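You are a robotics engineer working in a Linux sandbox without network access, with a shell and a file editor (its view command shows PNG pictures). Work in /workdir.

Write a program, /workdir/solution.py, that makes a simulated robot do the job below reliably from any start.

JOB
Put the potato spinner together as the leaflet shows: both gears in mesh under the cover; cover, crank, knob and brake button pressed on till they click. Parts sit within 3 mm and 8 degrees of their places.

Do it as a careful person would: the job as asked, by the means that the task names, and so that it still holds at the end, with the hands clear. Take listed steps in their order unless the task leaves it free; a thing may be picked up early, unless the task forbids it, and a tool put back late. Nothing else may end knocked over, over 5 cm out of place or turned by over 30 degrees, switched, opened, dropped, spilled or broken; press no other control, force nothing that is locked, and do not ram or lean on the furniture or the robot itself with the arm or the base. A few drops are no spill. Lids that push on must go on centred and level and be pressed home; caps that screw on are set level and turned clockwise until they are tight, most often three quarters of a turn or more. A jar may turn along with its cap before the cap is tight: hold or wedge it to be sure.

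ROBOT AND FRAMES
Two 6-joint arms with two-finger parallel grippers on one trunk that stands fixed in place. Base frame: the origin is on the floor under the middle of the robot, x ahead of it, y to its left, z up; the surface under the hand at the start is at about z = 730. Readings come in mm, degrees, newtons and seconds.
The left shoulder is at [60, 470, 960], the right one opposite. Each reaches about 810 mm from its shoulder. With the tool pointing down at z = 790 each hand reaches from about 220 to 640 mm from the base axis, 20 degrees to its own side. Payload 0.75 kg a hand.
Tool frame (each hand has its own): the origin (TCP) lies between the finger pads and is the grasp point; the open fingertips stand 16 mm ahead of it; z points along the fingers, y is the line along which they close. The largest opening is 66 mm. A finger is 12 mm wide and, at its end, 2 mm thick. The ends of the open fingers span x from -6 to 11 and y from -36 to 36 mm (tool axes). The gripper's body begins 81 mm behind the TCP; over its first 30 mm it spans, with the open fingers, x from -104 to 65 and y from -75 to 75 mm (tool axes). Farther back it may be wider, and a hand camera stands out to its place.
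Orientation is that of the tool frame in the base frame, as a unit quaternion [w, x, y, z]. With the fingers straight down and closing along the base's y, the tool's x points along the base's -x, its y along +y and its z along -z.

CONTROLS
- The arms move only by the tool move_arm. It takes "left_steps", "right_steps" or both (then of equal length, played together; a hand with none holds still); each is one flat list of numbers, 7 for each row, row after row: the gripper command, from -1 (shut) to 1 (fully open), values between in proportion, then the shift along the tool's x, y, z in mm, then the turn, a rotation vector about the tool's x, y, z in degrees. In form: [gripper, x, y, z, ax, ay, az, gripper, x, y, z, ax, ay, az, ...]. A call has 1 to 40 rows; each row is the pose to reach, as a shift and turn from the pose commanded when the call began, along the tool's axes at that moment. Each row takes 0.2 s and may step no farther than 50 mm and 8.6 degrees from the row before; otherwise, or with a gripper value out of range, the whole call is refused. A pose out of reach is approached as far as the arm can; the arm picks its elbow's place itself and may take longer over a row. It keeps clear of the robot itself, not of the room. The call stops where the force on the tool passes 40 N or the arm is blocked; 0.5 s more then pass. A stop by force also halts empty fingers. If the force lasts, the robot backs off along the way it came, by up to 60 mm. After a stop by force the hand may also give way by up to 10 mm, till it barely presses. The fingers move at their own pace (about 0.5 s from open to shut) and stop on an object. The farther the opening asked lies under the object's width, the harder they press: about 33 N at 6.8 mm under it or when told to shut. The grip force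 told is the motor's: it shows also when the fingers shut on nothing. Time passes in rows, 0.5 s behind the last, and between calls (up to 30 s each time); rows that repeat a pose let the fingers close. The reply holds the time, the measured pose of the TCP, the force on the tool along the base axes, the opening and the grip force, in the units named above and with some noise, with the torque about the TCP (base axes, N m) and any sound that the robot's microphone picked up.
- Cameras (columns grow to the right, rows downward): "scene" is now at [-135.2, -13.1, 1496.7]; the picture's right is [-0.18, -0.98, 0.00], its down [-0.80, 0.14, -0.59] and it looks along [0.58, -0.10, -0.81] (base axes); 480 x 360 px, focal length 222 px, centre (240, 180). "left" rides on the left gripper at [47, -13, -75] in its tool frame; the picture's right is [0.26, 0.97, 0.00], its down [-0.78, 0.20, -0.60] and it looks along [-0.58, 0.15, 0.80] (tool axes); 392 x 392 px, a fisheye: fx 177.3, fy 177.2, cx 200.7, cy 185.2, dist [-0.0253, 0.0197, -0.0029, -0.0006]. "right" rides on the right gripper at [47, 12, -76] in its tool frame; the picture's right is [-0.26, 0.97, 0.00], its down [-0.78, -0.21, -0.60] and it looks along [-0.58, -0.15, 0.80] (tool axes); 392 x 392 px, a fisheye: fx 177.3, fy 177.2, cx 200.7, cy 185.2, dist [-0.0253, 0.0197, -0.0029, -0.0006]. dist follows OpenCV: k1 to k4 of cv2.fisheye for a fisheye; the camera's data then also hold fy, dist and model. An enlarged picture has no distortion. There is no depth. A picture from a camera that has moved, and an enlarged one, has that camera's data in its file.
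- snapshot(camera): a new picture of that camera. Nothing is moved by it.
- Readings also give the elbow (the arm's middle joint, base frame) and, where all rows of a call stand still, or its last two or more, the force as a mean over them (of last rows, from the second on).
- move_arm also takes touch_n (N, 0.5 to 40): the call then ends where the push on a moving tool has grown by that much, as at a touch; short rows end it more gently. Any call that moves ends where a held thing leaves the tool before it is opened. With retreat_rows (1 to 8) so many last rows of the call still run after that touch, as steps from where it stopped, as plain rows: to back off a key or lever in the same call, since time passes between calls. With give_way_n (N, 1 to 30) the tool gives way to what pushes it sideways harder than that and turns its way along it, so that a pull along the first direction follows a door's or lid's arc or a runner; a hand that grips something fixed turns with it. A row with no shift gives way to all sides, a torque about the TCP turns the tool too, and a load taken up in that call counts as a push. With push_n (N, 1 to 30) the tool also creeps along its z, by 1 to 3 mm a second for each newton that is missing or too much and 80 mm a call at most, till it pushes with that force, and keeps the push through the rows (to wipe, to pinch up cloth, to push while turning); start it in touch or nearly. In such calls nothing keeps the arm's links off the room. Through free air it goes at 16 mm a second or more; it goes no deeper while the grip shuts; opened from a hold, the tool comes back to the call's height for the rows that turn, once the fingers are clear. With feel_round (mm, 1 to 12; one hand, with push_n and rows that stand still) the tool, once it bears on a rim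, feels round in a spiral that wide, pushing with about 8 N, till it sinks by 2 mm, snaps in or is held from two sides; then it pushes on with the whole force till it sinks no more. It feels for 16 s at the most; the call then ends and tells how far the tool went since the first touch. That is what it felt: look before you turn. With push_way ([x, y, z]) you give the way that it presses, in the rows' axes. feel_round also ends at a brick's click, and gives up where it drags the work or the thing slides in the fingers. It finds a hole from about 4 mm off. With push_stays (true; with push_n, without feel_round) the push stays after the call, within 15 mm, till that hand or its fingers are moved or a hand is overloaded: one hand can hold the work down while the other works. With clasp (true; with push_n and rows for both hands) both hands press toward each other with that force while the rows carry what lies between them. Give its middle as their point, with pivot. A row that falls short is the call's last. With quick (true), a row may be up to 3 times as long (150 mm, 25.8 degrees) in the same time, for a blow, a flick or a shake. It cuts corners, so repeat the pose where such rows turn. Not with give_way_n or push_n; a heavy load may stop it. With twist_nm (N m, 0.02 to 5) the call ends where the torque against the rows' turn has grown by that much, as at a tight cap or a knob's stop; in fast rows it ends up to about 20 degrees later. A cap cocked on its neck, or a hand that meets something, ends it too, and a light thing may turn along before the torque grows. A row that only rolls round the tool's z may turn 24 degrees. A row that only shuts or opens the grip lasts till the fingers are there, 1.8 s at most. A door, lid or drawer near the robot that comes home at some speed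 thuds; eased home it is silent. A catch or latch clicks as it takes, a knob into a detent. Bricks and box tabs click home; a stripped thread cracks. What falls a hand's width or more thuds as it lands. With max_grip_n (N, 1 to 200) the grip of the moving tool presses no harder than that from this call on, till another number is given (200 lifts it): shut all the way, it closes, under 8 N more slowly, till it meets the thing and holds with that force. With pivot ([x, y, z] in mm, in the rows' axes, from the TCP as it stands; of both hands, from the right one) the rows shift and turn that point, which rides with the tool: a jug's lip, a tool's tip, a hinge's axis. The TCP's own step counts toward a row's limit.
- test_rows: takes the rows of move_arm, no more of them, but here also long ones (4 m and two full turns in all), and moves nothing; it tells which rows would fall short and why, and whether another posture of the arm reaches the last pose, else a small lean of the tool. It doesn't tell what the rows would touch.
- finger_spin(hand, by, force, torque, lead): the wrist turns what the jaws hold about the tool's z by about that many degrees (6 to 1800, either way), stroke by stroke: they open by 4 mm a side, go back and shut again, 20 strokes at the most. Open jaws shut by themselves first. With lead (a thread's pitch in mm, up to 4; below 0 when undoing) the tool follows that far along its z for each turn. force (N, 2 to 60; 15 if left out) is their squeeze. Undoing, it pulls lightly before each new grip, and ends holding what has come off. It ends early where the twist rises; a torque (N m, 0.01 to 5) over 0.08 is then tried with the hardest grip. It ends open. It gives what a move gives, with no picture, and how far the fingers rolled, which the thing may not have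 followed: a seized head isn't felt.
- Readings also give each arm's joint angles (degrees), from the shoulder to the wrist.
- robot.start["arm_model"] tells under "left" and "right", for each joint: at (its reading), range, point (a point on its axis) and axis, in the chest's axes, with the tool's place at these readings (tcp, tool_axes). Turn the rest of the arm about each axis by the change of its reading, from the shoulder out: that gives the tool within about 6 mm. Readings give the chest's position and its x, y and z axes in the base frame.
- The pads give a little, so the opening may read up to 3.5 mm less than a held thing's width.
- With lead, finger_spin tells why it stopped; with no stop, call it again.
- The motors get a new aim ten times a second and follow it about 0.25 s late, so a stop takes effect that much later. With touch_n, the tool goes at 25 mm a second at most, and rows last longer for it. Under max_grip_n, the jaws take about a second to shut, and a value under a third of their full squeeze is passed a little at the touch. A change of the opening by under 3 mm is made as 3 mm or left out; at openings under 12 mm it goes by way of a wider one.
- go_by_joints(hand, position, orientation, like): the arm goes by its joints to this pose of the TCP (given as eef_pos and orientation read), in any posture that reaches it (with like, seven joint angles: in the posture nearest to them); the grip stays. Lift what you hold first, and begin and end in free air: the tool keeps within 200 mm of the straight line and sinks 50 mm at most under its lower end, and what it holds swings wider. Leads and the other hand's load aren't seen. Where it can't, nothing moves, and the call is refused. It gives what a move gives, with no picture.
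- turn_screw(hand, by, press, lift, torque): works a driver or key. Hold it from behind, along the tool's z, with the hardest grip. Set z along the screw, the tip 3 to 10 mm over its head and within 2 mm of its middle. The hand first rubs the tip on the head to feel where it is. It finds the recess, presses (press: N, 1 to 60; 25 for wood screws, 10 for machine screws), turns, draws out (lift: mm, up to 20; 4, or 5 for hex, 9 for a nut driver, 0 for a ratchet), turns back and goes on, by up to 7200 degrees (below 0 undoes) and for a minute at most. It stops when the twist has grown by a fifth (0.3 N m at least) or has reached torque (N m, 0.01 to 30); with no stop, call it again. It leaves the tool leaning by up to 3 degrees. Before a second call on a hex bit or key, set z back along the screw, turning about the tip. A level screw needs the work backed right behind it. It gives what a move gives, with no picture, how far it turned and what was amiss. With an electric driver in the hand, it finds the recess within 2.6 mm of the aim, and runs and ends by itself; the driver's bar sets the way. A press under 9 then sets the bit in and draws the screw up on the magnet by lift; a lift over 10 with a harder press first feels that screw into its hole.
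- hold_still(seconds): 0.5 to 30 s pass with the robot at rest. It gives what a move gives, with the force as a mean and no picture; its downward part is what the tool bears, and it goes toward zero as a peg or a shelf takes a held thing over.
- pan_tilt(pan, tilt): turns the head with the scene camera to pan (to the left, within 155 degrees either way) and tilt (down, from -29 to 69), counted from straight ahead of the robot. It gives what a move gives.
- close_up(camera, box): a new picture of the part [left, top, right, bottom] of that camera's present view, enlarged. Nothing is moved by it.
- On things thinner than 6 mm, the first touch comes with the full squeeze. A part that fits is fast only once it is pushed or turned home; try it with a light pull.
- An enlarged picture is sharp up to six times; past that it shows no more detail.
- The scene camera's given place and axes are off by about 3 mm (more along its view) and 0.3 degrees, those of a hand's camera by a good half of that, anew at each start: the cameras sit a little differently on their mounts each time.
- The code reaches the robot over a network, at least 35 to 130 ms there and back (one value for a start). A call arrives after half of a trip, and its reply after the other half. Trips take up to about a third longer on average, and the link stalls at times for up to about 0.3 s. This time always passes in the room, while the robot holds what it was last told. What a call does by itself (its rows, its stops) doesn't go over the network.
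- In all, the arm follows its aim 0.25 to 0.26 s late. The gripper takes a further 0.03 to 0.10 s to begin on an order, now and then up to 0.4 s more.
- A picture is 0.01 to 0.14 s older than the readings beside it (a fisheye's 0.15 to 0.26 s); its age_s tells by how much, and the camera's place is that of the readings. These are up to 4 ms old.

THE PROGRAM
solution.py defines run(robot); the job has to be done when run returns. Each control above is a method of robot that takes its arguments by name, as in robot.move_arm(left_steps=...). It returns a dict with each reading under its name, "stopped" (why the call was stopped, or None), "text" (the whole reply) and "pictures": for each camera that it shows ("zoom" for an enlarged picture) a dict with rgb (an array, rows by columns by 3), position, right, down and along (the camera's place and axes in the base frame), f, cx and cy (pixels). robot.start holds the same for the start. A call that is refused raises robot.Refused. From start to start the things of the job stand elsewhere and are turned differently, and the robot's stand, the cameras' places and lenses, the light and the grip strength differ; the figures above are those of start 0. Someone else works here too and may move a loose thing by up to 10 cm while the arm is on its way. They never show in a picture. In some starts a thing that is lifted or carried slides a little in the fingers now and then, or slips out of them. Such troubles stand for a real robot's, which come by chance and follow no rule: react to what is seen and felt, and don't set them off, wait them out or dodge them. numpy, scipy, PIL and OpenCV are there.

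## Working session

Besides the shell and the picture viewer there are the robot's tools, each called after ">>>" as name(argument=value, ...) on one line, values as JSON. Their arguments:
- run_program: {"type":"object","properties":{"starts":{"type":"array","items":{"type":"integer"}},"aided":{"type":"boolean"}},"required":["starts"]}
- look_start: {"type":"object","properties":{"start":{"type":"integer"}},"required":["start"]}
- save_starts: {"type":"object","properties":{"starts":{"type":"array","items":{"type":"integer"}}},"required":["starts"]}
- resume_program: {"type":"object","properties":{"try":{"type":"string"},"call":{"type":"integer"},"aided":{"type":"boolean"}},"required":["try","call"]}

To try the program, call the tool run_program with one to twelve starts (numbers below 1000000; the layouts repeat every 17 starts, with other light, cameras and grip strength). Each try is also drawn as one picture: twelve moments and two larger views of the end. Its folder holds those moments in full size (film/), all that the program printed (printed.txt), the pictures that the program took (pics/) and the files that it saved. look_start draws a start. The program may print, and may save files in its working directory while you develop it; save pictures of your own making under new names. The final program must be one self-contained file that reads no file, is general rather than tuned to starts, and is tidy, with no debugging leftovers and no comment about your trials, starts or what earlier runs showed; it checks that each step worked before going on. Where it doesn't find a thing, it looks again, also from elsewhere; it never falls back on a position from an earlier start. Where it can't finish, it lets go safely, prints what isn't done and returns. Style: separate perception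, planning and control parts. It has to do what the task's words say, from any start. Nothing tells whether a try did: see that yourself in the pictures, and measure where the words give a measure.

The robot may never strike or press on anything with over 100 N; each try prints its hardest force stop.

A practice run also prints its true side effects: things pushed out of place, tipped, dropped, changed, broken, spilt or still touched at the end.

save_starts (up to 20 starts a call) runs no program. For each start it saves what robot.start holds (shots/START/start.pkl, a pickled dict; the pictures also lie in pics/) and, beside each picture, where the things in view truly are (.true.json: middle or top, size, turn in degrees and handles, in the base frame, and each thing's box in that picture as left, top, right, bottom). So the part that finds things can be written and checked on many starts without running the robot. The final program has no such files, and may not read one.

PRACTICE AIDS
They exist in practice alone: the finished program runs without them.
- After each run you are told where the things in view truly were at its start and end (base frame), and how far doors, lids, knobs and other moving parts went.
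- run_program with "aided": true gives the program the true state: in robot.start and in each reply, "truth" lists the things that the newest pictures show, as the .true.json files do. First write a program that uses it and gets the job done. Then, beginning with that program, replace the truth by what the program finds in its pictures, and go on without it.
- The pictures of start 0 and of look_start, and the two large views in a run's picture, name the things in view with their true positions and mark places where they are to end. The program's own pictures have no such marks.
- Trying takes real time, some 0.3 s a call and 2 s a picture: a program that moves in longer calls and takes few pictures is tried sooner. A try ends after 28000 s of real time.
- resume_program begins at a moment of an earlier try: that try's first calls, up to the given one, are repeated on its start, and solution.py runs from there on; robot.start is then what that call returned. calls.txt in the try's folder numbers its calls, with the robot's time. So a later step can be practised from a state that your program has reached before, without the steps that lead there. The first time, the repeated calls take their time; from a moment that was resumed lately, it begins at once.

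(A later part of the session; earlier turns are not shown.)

```bash
cd /workdir && grep -v '^      \.\|^      ->\|key' runs/029_start6/out.txt | cut -c1-210 | head -230
```

```text
5 LOOK v1 t 18 cpu 0
6 scene recognise lid v2 score 0.75 n 702 share 1.00 [ 494.8 -194.   738.6] tilt [-0.  -0.1] yaw 1.1
7 scene recognise basket v3 score 0.75 n 681 share 1.00 [505.7 299.8 730.9] tilt [-0.5 -0.2] yaw 61.3
8 scene recognise bowl v4 score 0.65 n 908 share 1.00 [489.9  71.7 731.9] tilt [0.1 0.1] yaw -0.0
9 scene recognise bowl v5 score 0.31 n 787 share 1.00 [ 475.9 -480.9  729.6] tilt [0.2 0.1] yaw 7.5
10 scene recognise bowl v6 score 0.28 n 709 share 1.00 [746.3  65.5 729.3] tilt [0.5 0.4] yaw 7.5
11 scene recognise bowl v7 score 0.30 n 714 share 1.00 [ 581.3 -509.5  730.3] tilt [-0.2 -0.2] yaw 7.5
12 scene recognise cover v8 score 0.83 n 252 share 1.00 [321.7 255.4 726. ] tilt [0.1 0.2] yaw -73.4
13 scene recognise large gear v9 score 0.80 n 427 share 1.00 [341.9 143.6 730. ] tilt [0.1 0. ] yaw 82.2
14 scene recognise small gear v10 score 0.81 n 220 share 1.00 [348.4   7.2 730.7] tilt [-0.1  0.1] yaw 3.0
15 scene recognise knob v11 score 0.83 n 87 share 1.00 [ 353.9 -199.6  739.9] tilt [-30.9  47.8] yaw -57.2
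16 scene recognise brake button v12 score 0.81 n 92 share 1.00 [ 313.1 -272.2  728.7] tilt [-0.5  0.3] yaw 0.0
17 scene recognise crank v13 score 0.35 n 129 share 1.00 [ 409.2 -532.5  729.3] tilt [-0.1 -0. ] yaw -43.2
18 scene recognise crank v14 score 0.36 n 48 share 0.33 [481.1 330.2 729.2] tilt [-0.   0.3] yaw 71.4
19 scene recognise crank v15 score 0.77 n 174 share 1.00 [359.6 -69.1 730. ] tilt [0.1 0.1] yaw 151.7
23 l sight cover v16 score 0.78 n 333 share 1.00 [317.1 254.4 726.9] tilt [1.2 0.3] yaw -71.5 d [-4.6 -1.1 -3.1 -0.2  1.2  1.8]
25 l sight cover v17 score 0.77 n 288 share 1.00 [322.  256.  730.2] tilt [0.2 0.5] yaw -72.4 d [-0.6  1.1  0.3 -0.4  0.1  0.2]
28 l sight cover v18 score 0.78 n 323 share 1.00 [323.3 256.4 730.2] tilt [0.3 0.1] yaw -72.8 d [ 0.9  1.   0.1  0.3  0.2 -0. ]
30 l sight large gear v19 score 0.79 n 867 share 1.00 [344.9 144.2 732.4] tilt [-1.  -0.2] yaw 82.1 d [ 3.   0.6  2.4  0.2 -1.  -0.1]
32 l sight basket v20 score 0.68 n 1086 share 0.98 [507.7 301.6 733.3] tilt [-0.4 -0.5] yaw 62.4 d [ 1.9  1.8  3.3  0.5 -0.4  1.1]
34 l sight small gear v21 score 0.79 n 701 share 1.00 [350.2   8.  730.3] tilt [-0.2 -0.3] yaw 3.6 d [ 1.8  0.8  0.3  0.3 -0.2  0.6]
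36 l sight bowl v22 score 0.57 n 710 share 0.88 [493.5  70.3 729.5] tilt [0.  0.7] yaw 0.0 d [ 3.6 -1.4 -0.5 -0.7  0.   0. ]
43 r sight lid v23 score 0.76 n 500 share 0.99 [ 492.9 -198.3  739.2] tilt [-0.4  1.2] yaw 3.0 d [-1.9 -4.3 -3.8 -1.3 -0.4  1.9]
45 r sight lid v24 score 0.80 n 537 share 0.96 [ 492.1 -194.4  743.9] tilt [-0.2  0.2] yaw 1.8 d [-1.2 -0.1  0.9 -0.2 -0.1 -0.1]
48 r sight lid v25 score 0.75 n 542 share 0.96 [ 492.6 -193.6  743.3] tilt [-0.2 -0. ] yaw 2.0 d [-0.5  0.6 -0.1  0.  -0.   0.1]
50 r sight brake button v26 score 0.79 n 333 share 1.00 [ 313.5 -274.   731.9] tilt [0.1 0.8] yaw -0.0 d [ 0.4 -1.8  1.9 -0.8  0.1 -0. ]
52 r sight knob v27 score 0.79 n 251 share 1.00 [ 354.4 -201.6  740.9] tilt [-30.3  48.4] yaw -58.1 d [ 0.5 -2.  -0.  -0.7 -0.5 -0.8]
54 r sight crank v28 score 0.67 n 402 share 1.00 [361.3 -73.1 730.1] tilt [0.1 0.5] yaw 152.4 d [ 1.7 -3.9  0.1 -0.5  0.1  0.7]
56 r sight bowl v29 score 0.59 n 696 share 0.91 [491.   70.9 732.5] tilt [0.3 0.7] yaw -0.9 d [-2.   0.3  2.9 -0.4  0.3  0. ]
67 LOOK v30 t 130 cpu 9
SITE [360. -20.] 90.0
MOVE small gear right final w33 0.3 [349.4   7.1 748.3] tilt [6.6 7.7] yaw -131.2 > [ 294.9 -224.6  748.1] tilt [ 2.6 -9.6] yaw 105.0
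71 r sight small gear v31 score 0.80 n 730 share 1.00 [350.1   6.7 731.6] tilt [0.1 0.2] yaw 3.5 d [ 0.3 -0.8  1.4 -0.5  0.2 -0.4]
79 r sight small gear v32 score 0.78 n 1024 share 1.00 [349.    5.5 730.4] tilt [0.5 0.5] yaw 3.4 d [-1.  -1.6 -0.9 -0.3  0.4 -0.1]
   down [-0.2 -0.2 -0.  -0.2  0.2 -0.1] [1. 2. 3.]
   gap 32.4
95 r held small gear v33 score 0.76 n 466 [350.6   4.9 755.1] tilt [-0.3 -0.2] yaw 2.1 d [ 1.3 -1.1  0.3  0.2 -0.4 -1.2] gap 32.4
98 r held small gear v34 score 0.75 n 460 [ 300.2 -219.4  772.1] tilt [-1.6 -1.7] yaw -119.1 d [ 2.3 -0.9 -0.3  0.1 -0.5  0.3] gap 32.4
MOVE crank right final w26 0.3 [363.  -74.3 749.6] tilt [-7.4  6.5] yaw 136.9 > [ 312.7 -343.5  749.5] tilt [-8.6 -5. ] yaw -150.0
117 r sight crank v35 score 0.07 n 400 share 1.00 [346.6 -70.7 730.6] tilt [0.1 0.2] yaw 140.0 d [-13.9   1.4   0.5   0.   -0.1 -12. ]
SETBACK 117 the crank is not where it was || bowl [489, 73] y-88 t0 z730 | basket [503, 301] y-119 t0 z730 | lid [490, -191] y1 t0 z730 | small gear [293, -226] y-120 t0 z730 | large gear [340, 145] y82 t0 z730
127 LOOK v36 t 210 cpu 13
128 scene recognise crank v37 score 0.77 n 176 share 1.00 [300.2 -13.8 729.2] tilt [0.2 0.1] yaw 147.9
SITE [360. -20.] 90.0
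MOVE crank right final w26 0.6 [302.5 -16.2 749.5] tilt [-6.8  7.3] yaw 132.9 > [ 312.7 -343.5  749.5] tilt [-8.6 -5. ] yaw -150.0
131 r sight crank v38 score 0.66 n 375 share 1.00 [300.3 -13.6 729.6] tilt [0.9 0.5] yaw 148.6 d [ 0.1  0.2 -0.4 -0.5  0.9  0.7]
144 r sight crank v39 score 0.63 n 472 share 1.00 [300.8 -13.6 729.8] tilt [ 0.2 -0.5] yaw 148.7 d [ 0.5 -0.2  0.3  0.8 -0.5 -0.3]
   down [-0.9 -0.4  0.5 -0.1  0.2  0.2] [0. 2. 3.]
   gap 24.9
159 r held crank v40 score 0.60 n 423 [299.6 -15.7 750.1] tilt [0.4 0.6] yaw 149.7 d [-0.4 -0.4  0.1 -0.6  0.1  0.7] gap 24.9
161 r held crank v41 score 0.63 n 430 [ 319.7 -338.1  771.4] tilt [-2.1 -1.9] yaw -135.9 d [-0.4 -1.3 -0.5  0.2 -0.1  0.1] gap 24.9
MOVE knob right final w27 0.1 [ 338.9 -177.   754.1] tilt [ 2.5 -3.9] yaw -57.4 > [ 381.5 -240.   754.5] tilt [-4. -0.] yaw 180.0
180 r sight knob v42 score 0.79 n 303 share 1.00 [ 354.6 -199.   742. ] tilt [-30.8  47.9] yaw -56.7 d [0.3 2.1 1.2 0.4 0.3 0.2]
190 r sight knob v43 score 0.79 n 389 share 1.00 [ 355.  -200.   741.7] tilt [-30.8  47.9] yaw -59.0 d [ 0.6 -1.  -0.2  0.1 -0.2 -0.1]
   down [-0.1  0.7 -0.8  0.5 -0.1 -0.3] [-4. -4.  3.]
   gap 25.5
202 r held knob v44 score 0.76 n 348 [ 359.5 -197.3  766.7] tilt [-29.9  48.6] yaw 110.1 d [ 1.9  0.3  1.3 -1.3 -0.7 -1.2] gap 25.5
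205 r held knob v45 score 0.79 n 345 [ 355.5 -235.4  782.7] tilt [56.6  0.9] yaw 6.4 d [ 1.9 -0.9  0.2 -0.  -1.9  0.3] gap 25.5
229 LOOK v46 t 338 cpu 18
   OFF knob [ 352.1 -240.9  740.9] tilt [57.  -0.3] yaw -0.3 truth knob [365, -238] y117 t84 z725
MOVE bowl left final w3 0.2 [404.3  48.2 820.1] tilt [5.6 0.9] yaw 104.3 > [269.7 -21.5 817.9] tilt [ 6. -0.] yaw 90.0
233 l sight bowl v47 score 0.56 n 705 share 0.87 [492.   71.3 730.9] tilt [0.4 0.3] yaw -0.7 d [ 0.9  0.2 -0.8  0.3  0.1 -0. ]
241 l sight bowl v48 score 0.66 n 400 share 0.72 [491.8  70.9 730. ] tilt [-0.1 -0.2] yaw -0.8 d [-0.4 -0.  -0.8  0.4 -0.4  0. ]
   down [-0.1 -0.   0.1  0.  -0.2  0.1] [-1.  4.  3.]
   gap 3.3
255 l held bowl v49 score 0.65 n 348 [486.1  73.5 746.7] tilt [2.1 0.2] yaw 104.1 d [-4.5  2.3 -0.1 -0.5  1.7  0. ] gap 3.3
257 l held bowl v50 score 0.70 n 346 [366.8 -23.3 768.6] tilt [-0.6  1.2] yaw 90.1 d [-0.3  0.  -0.6 -0.4  0.1 -0. ] gap 3.3
284 LOOK v51 t 415 cpu 21
285 scene recognise bowl v52 score 0.66 n 935 share 1.00 [381.9 -18.7 732. ] tilt [0.2 0.1] yaw 7.5
286 scene recognise bowl v53 score 0.29 n 705 share 1.00 [746.   65.2 729.8] tilt [0.5 0.3] yaw 7.5
287 scene recognise bowl v54 score 0.32 n 795 share 1.00 [ 477.  -461.1  729.1] tilt [ 0.4 -0.1] yaw -0.0
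288 scene recognise bowl v55 score 0.27 n 843 share 0.99 [ 306.8 -401.3  729.5] tilt [0.1 0.4] yaw -0.0
289 scene recognise bowl v56 score 0.67 n 920 share 1.00 [381.6 -18.7 732.4] tilt [0.2 0.1] yaw 7.5
   OFF knob [ 352.1 -240.9  740.9] tilt [57.  -0.3] yaw -0.3 truth knob [365, -238] y117 t84 z725
MOVE basket left final w23 0.3 [507.9 300.1 804.8] tilt [ 0.5 -9.8] yaw 92.0 > [381.4 -18.3 814.1] tilt [ 5.  -8.6] yaw 120.0
293 l sight bowl v57 score 0.67 n 534 share 0.86 [384.  -19.8 728.6] tilt [ 0.2 -0.6] yaw 90.0 d [ 2.4 -1.1 -1.4  0.6  0.2  0. ]
295 l sight basket v58 score 0.80 n 763 share 0.96 [507.2 299.7 730.5] tilt [-0.3 -0.1] yaw 61.1 d [-1.  -0.2 -1.2 -0.  -0.1 -0.9]
304 l sight basket v59 score 0.77 n 792 share 0.90 [507.  299.7 730.2] tilt [-0.1 -0.1] yaw 61.2 d [ 0.1  0.2 -0.3 -0.1  0.1  0.1]
   down [ 0.9 -0.3  3.9  0.1 -0.2  0.2] [-8.  3.  1.]
   gap 21.3
323 l held basket v60 score 0.73 n 755 [506.4 300.4 755.7] tilt [-0.5  0.1] yaw -118.8 d [-0.3  0.2  0.5  0.  -0.1  0. ] gap 21.3
325 l held basket v61 score 0.69 n 759 [387.9 -15.9 863.9] tilt [-1.  -0.3] yaw -89.7 d [ 0.1 -0.3 -0.5  0.3  0.2 -0. ] gap 21.3
334 l held basket v62 score 0.72 n 760 [383.1 -19.8 760.5] tilt [0.1 0.4] yaw -90.2 d [-0.   0.1  0.1  0.   0.1 -0.1] gap 21.3
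347 l held basket v63 score 0.71 n 766 [383.  -18.8 741. ] tilt [ 0.8 -1.9] yaw -90.9 d [-1.7  2.7  0.4  2.4  1.1 -0.9] gap 21.3
   INSERTED basket [-0.7  1.2  1.   1.9  0.8 -0.9]
356 l sight basket v64 score 0.63 n 743 share 0.96 [382.6 -15.8 740.7] tilt [ 0.5 -0.9] yaw 89.3 d [-1.1  4.1  0.7  0.9  0.5 -0.6]
   REVIEW basket [ 0.   0.  -0.3  0.9  0.5 -0. ] bowl [381, -17] y-102 t0 z730 | basket [382, -18] y-91 t0 z741
== checkpoint 356 basket []
364 LOOK v65 t 514 cpu 25
   OFF knob [ 352.1 -240.9  740.9] tilt [57.  -0.3] yaw -0.3 truth knob [365, -238] y117 t84 z725
MOVE lid right final w10 0.0 [ 437.2 -194.5  763.1] tilt [ 0.1 -0. ] yaw -88.1 > [380.5 -71.4 849. ] tilt [-0.  0.] yaw -0.7
369 r sight basket v66 score 0.61 n 787 share 0.94 [382.8 -18.  741. ] tilt [-0.3  0.9] yaw 90.1 d [ 0.3 -2.2  0.  -0.9 -0.3  0.8]
371 r sight lid v67 score 0.75 n 542 share 0.95 [ 493.7 -190.6  741.7] tilt [ 0.1 -0.7] yaw 1.6 d [ 0.8  3.6 -1.5  0.7  0.2 -0.3]
378 r sight lid v68 score 0.71 n 421 share 0.85 [ 493.9 -191.2  742. ] tilt [-0.1 -0.7] yaw 1.5 d [ 0.4 -0.6  0.2  0.1 -0.1 -0. ]
   down [ 0.2  0.1 -0.4  0.   0.2  0.2] [1. 1. 3.]
   gap 11.4
392 r held lid v69 score 0.65 n 331 [ 492.5 -193.7  762.9] tilt [ 0.1 -0.6] yaw 1.9 d [ 0.8 -0.7  0.6  0.1 -0.1  0.2] gap 11.4
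395 r held lid v70 score 0.68 n 330 [385.1 -19.7 908.1] tilt [-1.8 -0.4] yaw 89.2 d [ 0.3 -2.5  0.8 -0.5 -0.6 -0.3] gap 11.4
403 r held lid v71 score 0.69 n 331 [382.4 -17.1 860.4] tilt [0.1 0.6] yaw 90.0 d [ 0.   0.1 -0.5 -0.  -0.3 -0. ] gap 11.4
420 r held lid v72 score 0.69 n 326 [384.2 -16.  828. ] tilt [0.2 0.1] yaw 90.1 d [-0.3 -0.4 -0.3 -0.5  0.6  0.1] gap 11.4
   INSERTED lid [ 1.8  0.5 -1.2 -0.1  0.2 -0. ]
428 r sight lid v73 score 0.75 n 645 share 0.98 [383.8 -12.  827.1] tilt [ 0.2 -0.2] yaw 90.3 d [ 1.3  4.5 -2.1  0.2  0.2  0.2]
   REVIEW lid [ 0.   0.  -1.9  0.2  0.2 -0. ] bowl [382, -13] y-102 t0 z730 | basket [382, -13] y-91 t0 z741 | lid [382, -12] y89 t0 z816
== checkpoint 428 lid []
433 LOOK v74 t 617 cpu 29
   OFF knob [ 352.1 -240.9  740.9] tilt [57.  -0.3] yaw -0.3 truth knob [365, -238] y117 t84 z725
MOVE small gear right final w33 0.3 [ 295.2 -224.   748.1] tilt [ 2.5 -9.6] yaw 104.7 > [383.5 -12.2 850.1] tilt [7.  7.1] yaw -134.7
437 r sight lid v75 score 0.75 n 402 share 0.90 [385.6 -11.4 827. ] tilt [ 0.1 -0.6] yaw 90.4 d [ 1.8  0.6 -2.   0.6  0.1  0.1]
440 r sight small gear v76 score 0.80 n 743 share 1.00 [ 296.1 -226.7  732.2] tilt [-0.1 -0.1] yaw -119.2 d [ 0.8 -2.3  2.2  0.1 -0.1  1.2]
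449 r sight small gear v77 score 0.78 n 1018 share 1.00 [ 296.1 -227.1  732. ] tilt [-0.  -0.2] yaw -119.2 d [ 0.2 -0.1  0.1  0.1  0.  -0. ]
   down [-0.2 -0.2  0.2 -0.1  0.5  0.3] [2. 1. 4.]
   gap 32.4
463 r held small gear v78 score 0.73 n 463 [ 296.4 -226.4  752.3] tilt [-0.5 -0. ] yaw -118.6 d [ 0.2 -0.6 -0.4 -0.4 -0.3  0.2] gap 32.4
466 r held small gear v79 score 0.77 n 469 [387.  -18.5 893.2] tilt [-0.1  0.5] yaw -0.6 d [ 0.3 -2.5  0.2 -0.4 -0.2 -0.3] gap 32.4
474 r sight lid v80 score 0.72 n 267 share 0.53 [385.1 -13.1 827. ] tilt [ 0.2 -0.2] yaw 89.9 d [-0.5 -1.7 -0.2 -0.4  0.1 -0.5]
475 r held small gear v81 score 0.73 n 463 [384.9 -10.6 854.4] tilt [-0.2 -0.4] yaw 0.7 d [ 0.   0.2 -0.3  0.   0.2  0. ] gap 32.4
489 r held small gear v82 score 0.74 n 466 [385.8 -12.7 833. ] tilt [-0.5 -0.3] yaw -0.3 d [ 0.   0.1  0.1 -0.1 -0.1 -0. ] gap 32.4
   INSERTED small gear [ 0.7  0.4  2.8  0.3 -0.5 -0.2]
497 r sight lid v83 score 0.78 n 498 share 0.93 [385.3 -12.6 829.6] tilt [ 0.4 -0.2] yaw 90.8 d [ 0.1  0.6  2.4 -0.   0.2  0.9]
498 r sight small gear v84 score 0.81 n 925 share 0.97 [384.6 -12.7 833.3] tilt [0.2 0.4] yaw 90.6 d [-0.7 -0.1  0.7 -0.4 -0.  -0.3]
   REVIEW small gear [-0.7 -0.1  0.7 -0.4 -0.  -0.3] bowl [383, -12] y-102 t0 z730 | basket [383, -12] y-91 t1 z740 | lid [384, -11] y89 t0 z816 | small gear [384, -12] y0 t0 z832
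== checkpoint 498 small gear []
506 LOOK v85 t 713 cpu 32
   OFF knob [ 352.1 -240.9  740.9] tilt [57.  -0.3] yaw -0.3 truth knob [365, -238] y117 t84 z725
MOVE large gear left final w20 0.4 [343.7 143.4 759.9] tilt [-0.7 -9.8] yaw 83.0 > [384.6  33.6 860.8] tilt [ 0.2 -9.9] yaw 91.0
510 l sight lid v86 score 0.70 n 766 share 0.89 [386.5 -14.  827.2] tilt [-0.4 -0.6] yaw 89.3 d [ 1.2 -1.5 -1.8  0.6 -0.4 -1.6]
512 l sight large gear v87 score 0.80 n 836 share 1.00 [342.7 142.8 729.9] tilt [-0.3  0.2] yaw 82.1 d [-1.2 -0.3 -1.4 -0.3  0.2 -1. ]
519 l sight large gear v88 score 0.78 n 515 share 0.90 [342.3 143.2 729.5] tilt [-0.2  0.1] yaw 82.1 d [-0.3  0.4 -0.4  0.1  0.1 -0.1]
   down [ 0.5 -0.1  1.7 -0.1 -0.2 -0.2] [-5.  5.  3.]
   gap 18.3
536 l held large gear v89 score 0.75 n 436 [345.  141.7 753.5] tilt [-1.1  0.5] yaw -97.9 d [ 2.2 -0.9  0.5 -0.2 -0.5  0.2] gap 18.3
538 l held large gear v90 score 0.75 n 438 [388.4  38.6 901.1] tilt [-0.3  0.4] yaw -90.3 d [-0.4 -0.1  0.  -0.2 -0.1 -0.1] gap 18.3
546 l sight lid v91 score 0.77 n 141 share 0.32 [385.7 -13.9 826.4] tilt [-0.2 -0.3] yaw 89.3 d [-0.7  0.1 -1.1 -0.2  0.2 -0. ]
547 l held large gear v92 score 0.75 n 437 [386.3  31.3 860.5] tilt [-0.1  0.2] yaw -90.8 d [-0.  -0.1 -0.4  0.1 -0.   0.1] gap 18.3
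562 l held large gear v93 score 0.77 n 438 [387.5  30.8 831.7] tilt [-0.3  0.5] yaw -90.4 d [-0.1  0.   0.2  0.1  0.2 -0.1] gap 18.3
   INSERTED large gear [ 1.2 -1.   1.5 -0.5 -0.3  0.2]
570 l sight lid v94 score 0.73 n 607 share 0.93 [388.  -16.7 829. ] tilt [-0.7 -0.2] yaw 89.3 d [ 2.3 -2.9  2.2 -0.1 -0.5  0.1]
571 l sight large gear v95 score 0.78 n 1091 share 1.00 [386.6  29.3 832. ] tilt [-0.3  0.2] yaw 89.9 d [-1.8  0.4 -0.4 -0.2  0.2  0.5]
   REVIEW large gear [-1.8  0.4 -0.4 -0.2  0.2  0.5] bowl [384, -12] y-103 t0 z730 | basket [384, -13] y-91 t0 z741 | lid [384, -14] y89 t0 z816 | small gear [383, -13] y-3 t0 z832 | large gear [385, 31] y90 t0
== checkpoint 571 large gear []
575 LOOK v96 t 802 cpu 35
   OFF knob [ 352.1 -240.9  740.9] tilt [57.  -0.3] yaw -0.3 truth knob [365, -238] y117 t84 z725
MOVE cover left final w56 0.7 [311.4 293.4 751.7] tilt [-3.2  9.4] yaw 106.9 > [388.  -10.7 850.5] tilt [-0.1 -9.9] yaw -90.7
578 l sight lid v97 score 0.69 n 513 share 0.95 [385.2 -16.5 826.7] tilt [-0.2 -0.3] yaw 88.8 d [-2.7  0.3 -2.3  0.3 -0.2 -0.5]
581 l sight cover v98 score 0.76 n 319 share 0.95 [320.1 252.9 729.4] tilt [ 0.6 -0.1] yaw -72.9 d [-2.8 -2.6 -0.7  0.2  0.3  0.1]
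589 l sight cover v99 score 0.77 n 434 share 1.00 [320.4 253.2 729.8] tilt [-0.4 -0.2] yaw -72.8 d [ 0.2  0.4  0.3  0.1 -0.9 -0.1]
   down [ 0.3  0.6  0.2  0.2 -0.4  0.4] [ 0. -0.  3.]
   gap 52.5
602 l held cover v100 score 0.67 n 309 [322.2 253.2 749.9] tilt [-1.3  3.3] yaw -73.4 d [ 0.7 -0.8 -2.3 -3.2 -0.9 -0.8] gap 52.5
605 l held cover v101 score 0.69 n 310 [387.9  34.1 890.9] tilt [-0.8 -0.7] yaw 89.0 d [ 0.9 -1.1 -0.4 -0.2 -0.3 -0.1] gap 52.5
615 l sight lid v102 score 0.69 n 214 share 0.36 [385.5 -16.5 827.3] tilt [ 0.3 -0.6] yaw 89.1 d [0.3 0.1 0.3 0.4 0.4 0.2]
616 l held cover v103 score 0.73 n 332 [387.   28.  854.1] tilt [0.6 3.4] yaw 89.6 d [ 0.3 -1.5  2.5 -3.2  0.6  0.8] gap 54.0
631 l held cover v104 score 0.72 n 296 [387.5  29.2 829.7] tilt [-0.3 -0.7] yaw 89.8 d [ 0.   1.5  1.   1.2 -0.3  0.9] gap 54.3
   INSERTED cover [ 1.   0.3  1.8  0.7 -0.3  0.9]
639 l sight lid v105 score 0.71 n 430 share 0.98 [386.6 -16.2 828.3] tilt [ 0.3 -0.5] yaw 88.6 d [ 0.9  0.7  0.7  0.   0.1 -0.3]
640 l sight cover v106 score 0.81 n 307 share 0.92 [387.1  30.1 828.4] tilt [ 0.6 -1. ] yaw 90.2 d [-0.6  0.5 -0.3  1.   0.5  1.6]
   REVIEW cover [-0.6  0.5 -0.3  1.   0.5  1.6] bowl [384, -12] y-103 t0 z730 | basket [384, -13] y-91 t0 z741 | lid [384, -14] y88 t0 z816 | small gear [384, -13] y-3 t0 z832 | large gear [386, 31] y89 t0 z832
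643 LOOK v107 t 887 cpu 37
   OFF knob [ 352.1 -240.9  740.9] tilt [57.  -0.3] yaw -0.3 truth knob [365, -238] y117 t84 z725
POKE cover left 0.2507113985409217
647 l sight lid v108 score 0.71 n 679 share 0.90 [386.7 -16.  827.4] tilt [-0.4 -0.1] yaw 88.1 d [ 0.1  0.2 -1.6  0.1 -0.4 -0.6]
   ! 670 l [391.   0. 871.] F [ 5. -6. 24.] heard: snap
== checkpoint 677 cover ['cover']
685 LOOK v109 t 949 cpu 38
   OFF knob [ 352.1 -240.9  740.9] tilt [57.  -0.3] yaw -0.3 truth knob [365, -238] y117 t84 z725
MOVE crank right final w26 1.3 [ 312.2 -342.4  749.6] tilt [-13.8 -13.9] yaw -134.9 > [388.1  24.7 873.8] tilt [ 0.4 19.6] yaw 88.7
688 r sight lid v110 score 0.71 n 742 share 0.79 [387.6 -13.8 827.4] tilt [-0.3 -0. ] yaw 89.8 d [ 1.   2.1 -1.6  0.  -0.3  1.7]
691 r sight crank v111 score 0.69 n 376 share 1.00 [ 308.7 -344.9  731.6] tilt [0.1 0.5] yaw -134.9 d [ 0.2  1.1  1.6 -0.5  0.1 -0. ]
703 r sight crank v112 score 0.66 n 430 share 1.00 [ 308.7 -345.6  731.2] tilt [0.2 0.7] yaw -134.9 d [ 0.2 -0.6 -0.2 -0.3  0.1 -0.1]
   down [ 0.3  0.1 -0.8 -0.  -0.2  0.1] [-4. -2.  2.]
   gap 24.9
717 r held crank v113 score 0.65 n 381 [ 309.8 -345.7  754.4] tilt [-0.3  0.2] yaw -135.1 d [ 1.2 -1.1  0.1  0.1 -0.2 -0.5] gap 24.9
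720 r held crank v114 score 0.68 n 375 [390.5  25.4 910.4] tilt [-0.3  1.1] yaw 90.2 d [ 2.3 -0.8  0.2  0.1 -0.1 -0. ] gap 24.9
730 r sight lid v115 score 0.74 n 326 share 0.33 [388.  -13.3 827.5] tilt [0.  0.2] yaw 90.0 d [ 0.5  0.3 -0.1 -0.2  0.2  0.2]
731 r held crank v116 score 0.68 n 373 [386.6  31.5 871.6] tilt [0.3 0.5] yaw 90.4 d [-0.3  0.  -0.2 -0.1  0.   0.1] gap 24.9
742 r held crank v117 score 0.69 n 376 [389.2  33.5 855.5] tilt [-0.3 -0.7] yaw 90.4 d [ 0.1 -0.4 -0.2 -0.   0.   0. ] gap 24.9
   INSERTED crank [ 1.1  0.7  2.8  0.7 -0.3 -0.2]
751 r sight lid v118 score 0.75 n 471 share 1.00 [388.  -12.2 827.4] tilt [0.3 0.6] yaw 87.5 d [-0.   1.  -0.3 -0.4  0.2 -2.5]
752 r sight crank v119 score 0.72 n 480 share 1.00 [388.5  34.  854.4] tilt [-0.3  0.5] yaw 88.6 d [-1.7  0.2  2.3 -0.1 -0.6  0.5]
   REVIEW crank [-1.7  0.2  2.3 -0.1 -0.6  0.5] bowl [383, -12] y-104 t0 z730 | basket [383, -11] y-93 t1 z740 | lid [383, -10] y87 t0 z816 | small gear [383, -11] y-6 t0 z832 | large gear [386, 36] y89 t0 z832
755 LOOK v120 t 1042 cpu 41
   OFF knob [ 352.1 -240.9  740.9] tilt [57.  -0.3] yaw -0.3 truth knob [365, -238] y117 t84 z725
POKE crank left 0.13203877095806657
759 l sight lid v121 score 0.67 n 379 share 0.88 [385.6 -12.4 827.4] tilt [-0.1  0.2] yaw 86.7 d [-2.5 -0.2 -1.6 -0.2 -0.1 -0.8]
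   ! 778 l [392.  29. 888.] F [-1.  1. 22.] heard: snap
== checkpoint 785 crank ['cover', 'crank']
793 LOOK v122 t 1100 cpu 42
   OFF knob [ 352.1 -240.9  740.9] tilt [57.  -0.3] yaw -0.3 truth knob [365, -238] y117 t84 z725
MOVE knob right final w27 4.7 [ 386.7 -241.1  752.1] tilt [-32.    0.2] yaw 179.7 > [391.7  72.  901.1] tilt [-9.7 42.8] yaw -77.2
797 r sight lid v123 score 0.77 n 171 share 1.00 [388.5 -10.2 829.6] tilt [-0.9 -0.1] yaw 87.1 d [ 2.9  2.2  0.6  0.1 -0.9  0.4]
800 r sight knob v124 score 0.83 n 287 share 1.00 [ 350.6 -236.2  741.9] tilt [56.9 -0.5] yaw -2.0 d [-1.6  4.8  1.  -0.2 -0.5 -0.2]
808 r sight knob v125 score 0.82 n 361 share 1.00 [ 351.3 -236.9  742.2] tilt [56.9 -0.5] yaw -2.3 d [ 0.5 -0.8  0.4 -0.   0.  -0. ]
   down [ 0.1 -0.2 -0.7 -0.1 -0.4 -0.2] [-6. -4.  3.]
   gap 25.2
822 r held knob v126 score 0.81 n 296 [ 350.7 -237.4  766.9] tilt [57.  -0.3] yaw -1.1 d [ 0.3  0.2  0.9 -0.  -0.   0.2] gap 25.2
825 r held knob v127 score 0.81 n 291 [393.7  74.5 936.7] tilt [-0.7  0.3] yaw 102.4 d [-0.1 -1.3 -1.2 -0.2  0.  -0. ] gap 25.2
833 r sight lid v128 score 0.76 n 213 share 1.00 [388.2 -10.5 829.4] tilt [-0.6 -0.1] yaw 86.9 d [ 0.3 -0.  -0.1  0.   0.1 -0. ]
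834 r held knob v129 score 0.80 n 290 [391.9  80.9 894.2] tilt [-0.2 -0.1] yaw 102.4 d [ 0.1 -0.1 -0.3  0.1 -0.  -0. ] gap 25.2
852 r held knob v130 score 0.81 n 287 [392.1  82.8 867. ] tilt [-0.4 -0.6] yaw 102.5 d [-0.2  0.1  0.4 -0.1  0.1 -0. ] gap 25.2
   INSERTED knob [ 0.2  1.8  1.1  0.6 -0.4 -0.3]
861 r sight lid v131 score 0.69 n 263 share 1.00 [387.7  -8.1 827.7] tilt [0.4 1.2] yaw 89.4 d [-0.2  2.5 -1.6 -1.2  0.9  2.6]
862 r sight knob v132 score 0.82 n 387 share 1.00 [388.   84.1 866.2] tilt [-0.5  1.6] yaw 90.4 d [-0.2 -0.3  3.9 -0.4 -1.4  0. ]
   REVIEW knob [-0.2 -0.3  3.9 -0.4 -1.4  0. ] bowl [383, -12] y-104 t0 z730 | basket [383, -11] y-93 t1 z740 | lid [384, -10] y87 t0 z816 | small gear [384, -11] y-8 t0 z832 | large gear [386, 36] y91 t2 z831 
866 LOOK v133 t 1204 cpu 47
POKE knob left 0.0023014731035431416
870 l sight lid v134 score 0.59 n 358 share 0.77 [386.1 -12.1 828. ] tilt [0.8 1.1] yaw 88.3 d [-1.6 -4.  -1.  -1.1  0.8 -1.1]
   ! 883 l [389.  75. 916.] F [ 5.  0. 15.] heard: snap
== checkpoint 889 knob ['cover', 'crank', 'knob']
893 LOOK v135 t 1248 cpu 48
MOVE brake button right final w24 0.8 [ 313.2 -273.9  759.2] tilt [-9.7  2.1] yaw -15.8 > [447.4 -25.9 857.1] tilt [7.2 6.8] yaw -136.6
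897 r sight lid v136 score 0.66 n 379 share 0.81 [384.9 -13.9 829.1] tilt [0.6 0. ] yaw 87.5 d [-1.5 -1.9  0.1 -0.1  0.6 -0.9]
900 r sight brake button v137 score 0.77 n 348 share 1.00 [ 313.7 -269.6  730.3] tilt [ 0.3 -0.2] yaw -0.7 d [ 1.1  4.5 -0.8  0.8  0.2 -0. ]
910 r sight brake button v138 score 0.73 n 512 share 1.00 [ 314.3 -269.9  730.9] tilt [ 0.3 -0.2] yaw -0.7 d [ 0.4  0.   0.6  0.   0.  -0. ]
   down [-0.4 -0.3 -0.6  0.1  0.4  0.1] [2. 2. 1.]
   gap 22.5
924 r held brake button v139 score 0.66 n 401 [ 314.2 -271.1  752. ] tilt [ 0.5 -0.2] yaw 164.8 d [ 0.1  0.7 -0.7  0.2  0.2  0. ] gap 22.5
927 r held brake button v140 score 0.69 n 406 [452.7 -32.9 890.3] tilt [-0.5 -0.2] yaw 43.2 d [ 1.5 -0.8  0.  -0.1 -0.1  0. ] gap 22.5
934 r sight lid v141 score 0.65 n 346 share 0.68 [386.6 -13.2 829.2] tilt [ 1.3 -0.6] yaw 86.5 d [ 1.6  0.7  0.1  0.7  0.6 -1. ]
935 r held brake button v142 score 0.71 n 408 [445.9 -28.  849.7] tilt [-0.2 -0.2] yaw 43.1 d [ 0.1  0.1  0.1  0.1 -0.   0. ] gap 22.5
   ! 945 r [446. -28. 858.] F [4. 6. 9.] heard: snap
946 r held brake button v143 score 0.84 n 350 [447.6 -28.8 829.3] tilt [0.4 0.2] yaw 43.5 d [-0.4 -0.7  0.9 -0.6  0.8  0. ] gap 22.5
   INSERTED brake button [ 0.3  0.1  1.6 -0.2  0.4  0.1]
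954 r sight lid v144 score 0.69 n 372 share 0.76 [387.3 -12.2 829.4] tilt [ 1.4 -0.4] yaw 87.1 d [ 0.7  1.   0.3 -0.2  0.2  0.6]
955 r sight brake button v145 score 0.83 n 420 share 0.92 [447.6 -27.6 829.3] tilt [-0.1  0.3] yaw 87.2 d [-0.7 -0.4  1.5 -0.1 -0.3  0. ]
   REVIEW brake button [-0.7 -0.4  1.5 -0.1 -0.3  0. ] bowl [383, -12] y-104 t0 z730 | basket [383, -12] y-93 t0 z741 | lid [384, -12] y86 t0 z816 | small gear [383, -12] y-9 t0 z832 | large gear [387, 34] y90 
963 LOOK v146 t 1341 cpu 51
== checkpoint 963 brake button ['cover', 'crank', 'knob', 'brake button']
END 963 t 1341 cpu 51 bowl [383, -12] y-104 t0 z730 | basket [383, -12] y-93 t0 z741 | lid [384, -12] y86 t0 z816 | small gear [383, -12] y-9 t0 z832 | large gear [387, 34] y90 t2 z831 | cover [387, 18] y90 t0 
```

View /workdir/runs/029_start6/film.png

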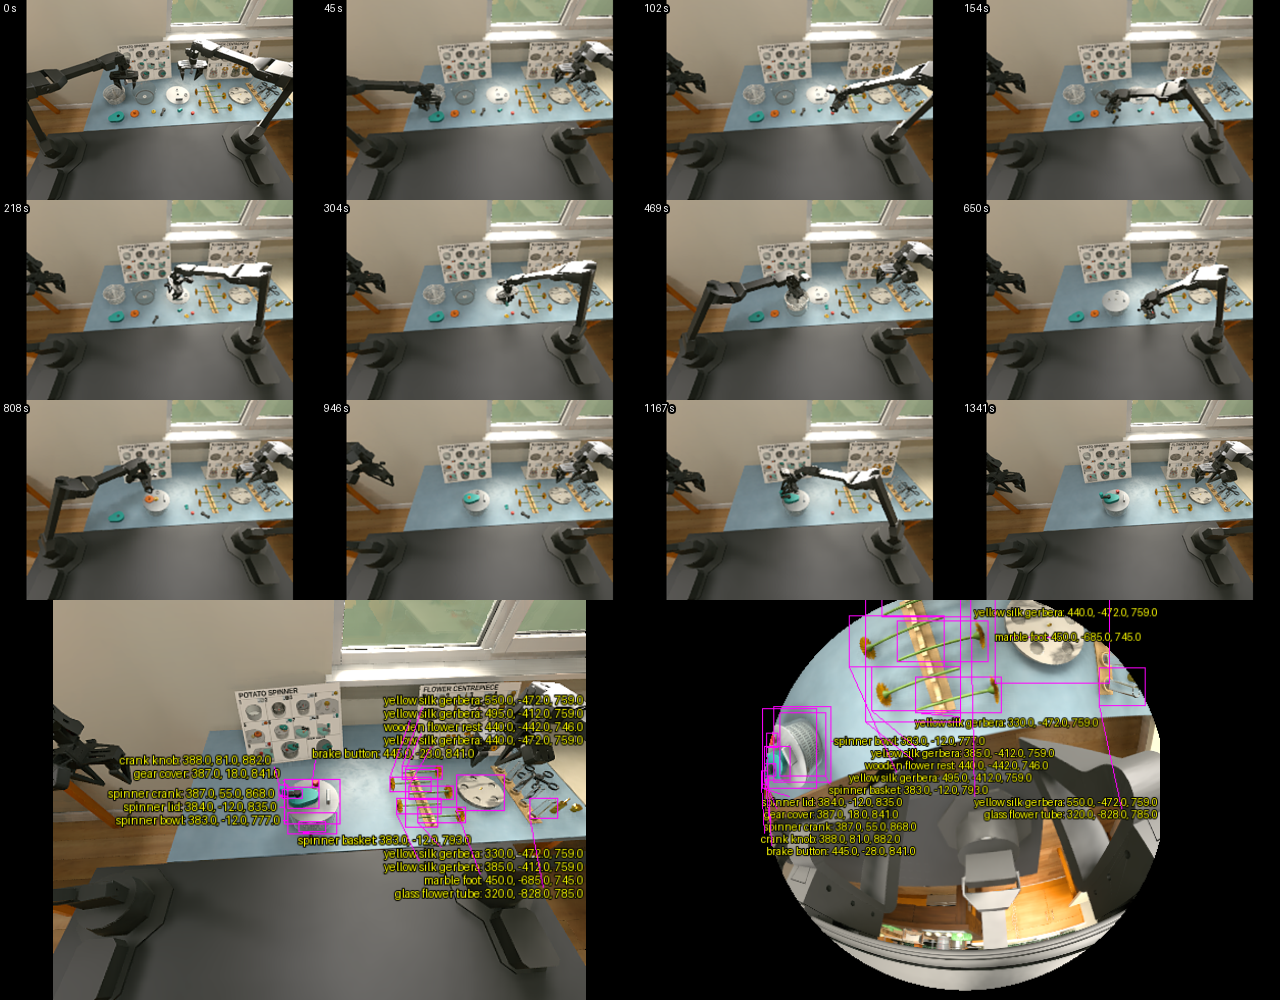

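```bash
cd /workdir && cat > dev/lg.sh <<'E'
#!/bin/bash
# lg.sh RUN [from to]: the log, in short or between two calls
f=$(ls -d /workdir/runs/$1*|tail -1)/out.txt
if [ -z "$2" ]; then grep -E '^(MOVE|SETBACK|SITE|END|POKE|Trace|  File|\w+Error)|INSERTED|REVIEW|   !|MISSING' $f | sed -E 's/ \|\| .*//; s/(REVIEW [a-z ]+\[[^]]*\]).*/\1/; s/^(END [0-9]+ t [0-9]+ cpu [0-9]+).*/\1/; s/tilt/t/g; s/ +/ /g' | cut -c1-170
else awk -v a=$2 -v b=$3 '{n=$1; if($1=="."||$1=="!"||$1=="SETBACK")n=$2; if(n~/^[0-9]+$/)c=n+0; if(c>=a&&c<=b)print}' $f | grep -v "${4:-^      ->\|   OFF}" | sed -E 's/tilt/t/g; s/ +/ /g' | cut -c1-${W:-200}; fi
E
chmod +x dev/lg.sh; dev/lg.sh 029_start2; echo; dev/lg.sh 029_start4
```

```text
SITE [450. 0.] 80.0
MOVE crank right final w26 0.0 [ 335.4 -137.7 749. ] t [-0. 0.] yaw -7.3 > [ 317.6 -150. 749. ] t [-0. 0.] yaw -0.0
MOVE knob right final w27 0.7 [277.5 -69.9 754.3] t [ -8.6 -13.7] yaw -121.4 > [ 320.2 -240. 753.8] t [-15.8 0. ] yaw 180.0
MOVE bowl right final w3 0.1 [437.9 -62.6 820.6] t [3.6 4.1] yaw -37.9 > [364.7 -29.5 817.9] t [5.6 2. ] yaw -70.0
MOVE basket left final w23 1.0 [468. 257. 805.1] t [ 4.5 -18.7] yaw 103.4 > [450.3 4.6 814.6] t [ 11.2 -16.1] yaw 125.0
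 INSERTED basket [ 0.2 -0.6 0.6 1.4 1. -0.2]
 REVIEW basket [ 0. 0. 1. -0.2 -0.2 0. ]
MOVE lid right final w10 2.5 [ 511.7 -160. 764.5] t [-9.9 0.6] yaw -1.8 > [454.1 -44.8 850.1] t [ 9.8 -1.7] yaw 169.9
 INSERTED lid [ 0.3 0.6 -1.6 -0.1 -0.8 0.4]
 REVIEW lid [ 0. 0. -1. 0.5 -0.1 -0. ]
MOVE small gear left final w33 1.6 [258.6 311.4 749.1] t [-19.6 -0.6] yaw -177.6 > [468. 13.8 849.6] t [17.8 -8.2] yaw -24.6
 INSERTED small gear [ 1.1 -1.5 2.4 -0.5 -0.8 -0.5]
 REVIEW small gear [-0. 2.2 2.6 0.5 0.5 0.6]
MOVE large gear left final w20 0.7 [292.4 44.4 758.6] t [9.9 0.6] yaw -176.5 > [478. 60.7 860.8] t [ 9.1 -4.1] yaw 155.9
 INSERTED large gear [ 0.4 -0.9 1.3 -0.3 -0.1 0. ]
 REVIEW large gear [ 0.7 0.5 0.1 -0.2 -0.6 0.9]
MOVE cover left final w56 3.9 [276.4 220.3 751.6] t [-3.7 19. ] yaw 101.4 > [474. 21.9 850.6] t [ -3.5 -19.3] yaw -100.4
 INSERTED cover [0.8 0.3 1.8 0.9 0.2 0.9]
 REVIEW cover [-0.8 0.3 0.5 -0. -0.4 1.8]
POKE cover left 0.5533505189235249
 ! 597 l [479. 36. 874.] F [ 2. -1. 20.] heard: snap
MOVE crank right stop w26 6.6 [ 321.4 -143. 750.1] t [ 9.6 -2.5] yaw 165.3 > [303.6 -44.9 750.1] t [ 9.6 -2.6] yaw 165.0
MOVE crank left stop w26 3.8 [304.3 -45.7 750.1] t [ 9.6 -2.6] yaw 164.8 > [355.2 255. 750.1] t [-8.6 -5. ] yaw 30.0
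MOVE crank left final w26 1.1 [354.7 249. 749.6] t [ 9.8 17. ] yaw 60.0 > [481.9 65.2 873.8] t [ 1.5 -19.5] yaw -85.6
SETBACK 742 the crank sits askew in the fingers
MOVE crank left final w26 1.5 [356. 246.8 748.9] t [ 9.4 15.5] yaw 61.7 > [481.8 64.3 873.4] t [ 1.4 -19.5] yaw -85.8
SETBACK 801 the crank sits askew in the fingers
MOVE crank left final w26 1.2 [362.7 247.2 748.1] t [ 9.9 15.1] yaw 60.1 > [482.1 64.3 873. ] t [ 1.4 -19.5] yaw -86.0
SETBACK 854 the crank sits askew in the fingers
MOVE crank left final w26 1.3 [369.9 251.2 749.8] t [ 9. 15.7] yaw -116.7 > [482.3 61.6 873.7] t [ 1.3 -19.6] yaw 93.9
 INSERTED crank [ 0.5 -0. 2.6 -0. -0.5 0.2]
 REVIEW crank [-0. 0.5 2.5 0.1 -0.1 0.8]
POKE crank left 0.5102826674936464
 ! 970 l [485. 58. 890.] F [ 6. -5. 25.] heard: snap
MOVE knob right stop w27 8.1 [ 319.3 -239.6 754.4] t [-6. 0.] yaw 179.6 > [ 327.9 -140. 754.4] t [ 3. -5.2] yaw -60.0
MOVE knob right final w27 5.5 [ 332.8 -150.7 752.1] t [-16.2 27.6] yaw 120.4 > [488.9 96.9 900.7] t [19.2 39.5] yaw -115.9
 INSERTED knob [ 0.6 1.1 1.6 0.6 -0.6 -0.1]
 REVIEW knob [-0.2 0. 3.8 -0. 0.4 -0. ]
POKE knob left 0.5128402054943254
 ! 1125 l [491. 103. 920.] F [-1. 7. 14.] heard: snap
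MOVE brake button right final w24 2.8 [ 312.1 -398.1 759.4] t [ 7.7 -27.3] yaw 105.6 > [527.3 -13.4 857.6] t [19.5 21. ] yaw -132.9
 INSERTED brake button [-0. -0. 1.3 -0.3 0.2 0.1]
 REVIEW brake button [ 0. -0.6 1.7 0.1 0. -0. ]
POKE brake button right 1.5800226094646936
 ! 1230 r [532. -15. 872.] F [-0. -0. 9.] heard: snap
END 1245 t 1789 cpu 70

SETBACK 31 the basket is not where it was
SITE [430. -70.] -69.99999999999999
MOVE knob right final w27 1.2 [250.2 -69. 753.1] t [-4.2 0.3] yaw -6.8 > [ 314.2 -427.6 754.7] t [-2. -3.5] yaw 60.0
MOVE bowl right final w3 0.1 [376. -35.5 818.6] t [ 5.1 -2.7] yaw -118.9 > [348.8 -30.5 817.9] t [ 5.4 -2.5] yaw -115.0
MOVE basket left final w23 3.0 [418.6 131.5 805. ] t [-23.9 -15.6] yaw 33.3 > [447.1 -68.7 814.6] t [ 16.4 -23.5] yaw 125.0
 INSERTED basket [ 0.5 -0.1 0.4 0.3 0.2 0.6]
 REVIEW basket [ 0. 0. 0.6 -0.2 -0.6 0. ]
MOVE lid right final w10 1.2 [ 492.8 -323.4 763.5] t [-0.6 -9.9] yaw -93.5 > [428.7 -23.3 849.5] t [9.3 3.5] yaw 20.7
 INSERTED lid [ 1.1 0.6 -2.1 -0.5 1.2 0.1]
 REVIEW lid [ 0. 0. -0.4 0.6 0.3 0. ]
MOVE small gear right final w33 1.3 [ 280.1 -164.1 748.6] t [-0.4 -0.2] yaw 174.6 > [460.3 -76.2 849. ] t [-0. 0.] yaw 126.1
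 INSERTED small gear [ 0.8 1.1 3.3 0.3 -0.4 -0. ]
 REVIEW small gear [-0.4 0.4 2. -0.2 0.7 -0.4]
MOVE large gear right final w20 0.2 [267.7 5.7 757.5] t [-9.6 -1.2] yaw 7.8 > [ 475.6 -117.7 860.8] t [9.9 1.1] yaw -173.5
SETBACK 473 the large gear sits askew in the fingers
MOVE large gear right final w20 0.2 [277.7 6.3 757.6] t [-0.2 -0.1] yaw 141.3 > [ 475.2 -116.6 858.6] t [ 0. -0.] yaw -38.3
SETBACK 545 the large gear sits askew in the fingers
MOVE large gear right final w20 0.4 [276. 11.1 758.1] t [-0.4 -0.2] yaw -173.6 > [ 475.3 -118.1 860. ] t [-0. -0.] yaw 96.8
SETBACK 602 the large gear sits askew in the fingers
MOVE large gear right final w20 0.7 [274.1 14. 758.1] t [-0.3 -0.3] yaw 21.4 > [ 475.7 -118.1 859.2] t [-0. -0.] yaw 111.5
 INSERTED large gear [ 0.6 -0.1 1.5 0.2 -0.5 -0.4]
 REVIEW large gear [ 0.4 0.3 1.6 0.2 -0.2 -0.3]
MOVE cover left stop w56 4.4 [299.9 203.8 752. ] t [-9.9 2. ] yaw -14.5 > [297. 30. 752.1] t [9.9 0. ] yaw 180.0
SETBACK 732 the fingers have no proper hold on the cover
MOVE cover left stop w56 4.5 [300.3 204.7 751.9] t [-9.7 2.4] yaw -12.8 > [297. 30. 752.1] t [9.9 0. ] yaw 180.0
MOVE cover right final w56 1.1 [299.4 30.6 751. ] t [ 0. -0.] yaw 179.9 > [460. -78.7 850. ] t [ 0. -0.] yaw 111.4
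 INSERTED cover [ 0.3 -0.6 1.9 -0.9 -0.6 -0.5]
 REVIEW cover [ 0. 0.5 1.7 0. -0.1 -0.4]
POKE cover right 0.12801418842626494
 ! 901 r [472. -92. 871.] F [ 3. 1. 24.] heard: snap
MOVE crank right final w26 0.5 [ 300.6 -288.2 750.7] t [ 3.3 -9.1] yaw -70.6 > [ 476.9 -120.7 873.7] t [-1.1 9.9] yaw 96.5
SETBACK 959 the crank sits askew in the fingers
MOVE crank right final w26 0.6 [ 299.8 -287.1 750.4] t [ 3. -9.5] yaw -69.2 > [ 476.9 -119.7 873.6] t [-1.1 9.9] yaw 96.2
 INSERTED crank [-0. 0.5 3.5 0.6 -0.3 -0.4]
 REVIEW crank [ 0.1 0.5 3.9 -0. -0.7 1.1]
POKE crank right 0.12935124141102133
 ! 1077 r [ 480. -114. 889.] F [ 1. -1. 22.] heard: snap
MOVE knob right final w27 4.9 [ 316.9 -421.3 752.1] t [-16.2 -27.6] yaw -120.5 > [ 486.3 -157.4 901.1] t [43.5 -6.2] yaw 171.9
 INSERTED knob [ 1.6 -0.6 2. -0.2 -0.6 -0.1]
 REVIEW knob [ 4.5 1. 4.5 2.1 0.5 -0. ]
SETBACK 1159 the knob is not on its seat
 MISSING knob knob [499, -154] y-174 t2 z865
SETBACK 1198 the knob is nowhere to be seen
 MISSING knob knob [499, -154] y-163 t2 z865
SETBACK 1241 the knob is nowhere to be seen
 MISSING knob knob [499, -154] y-163 t2 z865
SETBACK 1287 the knob is nowhere to be seen
 MISSING knob knob [499, -154] y-163 t2 z865
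SETBACK 1331 the knob is nowhere to be seen
 MISSING knob knob [499, -154] y-163 t2 z865
SETBACK 1372 the knob is nowhere to be seen
END 1380 t 2112 cpu 86
```

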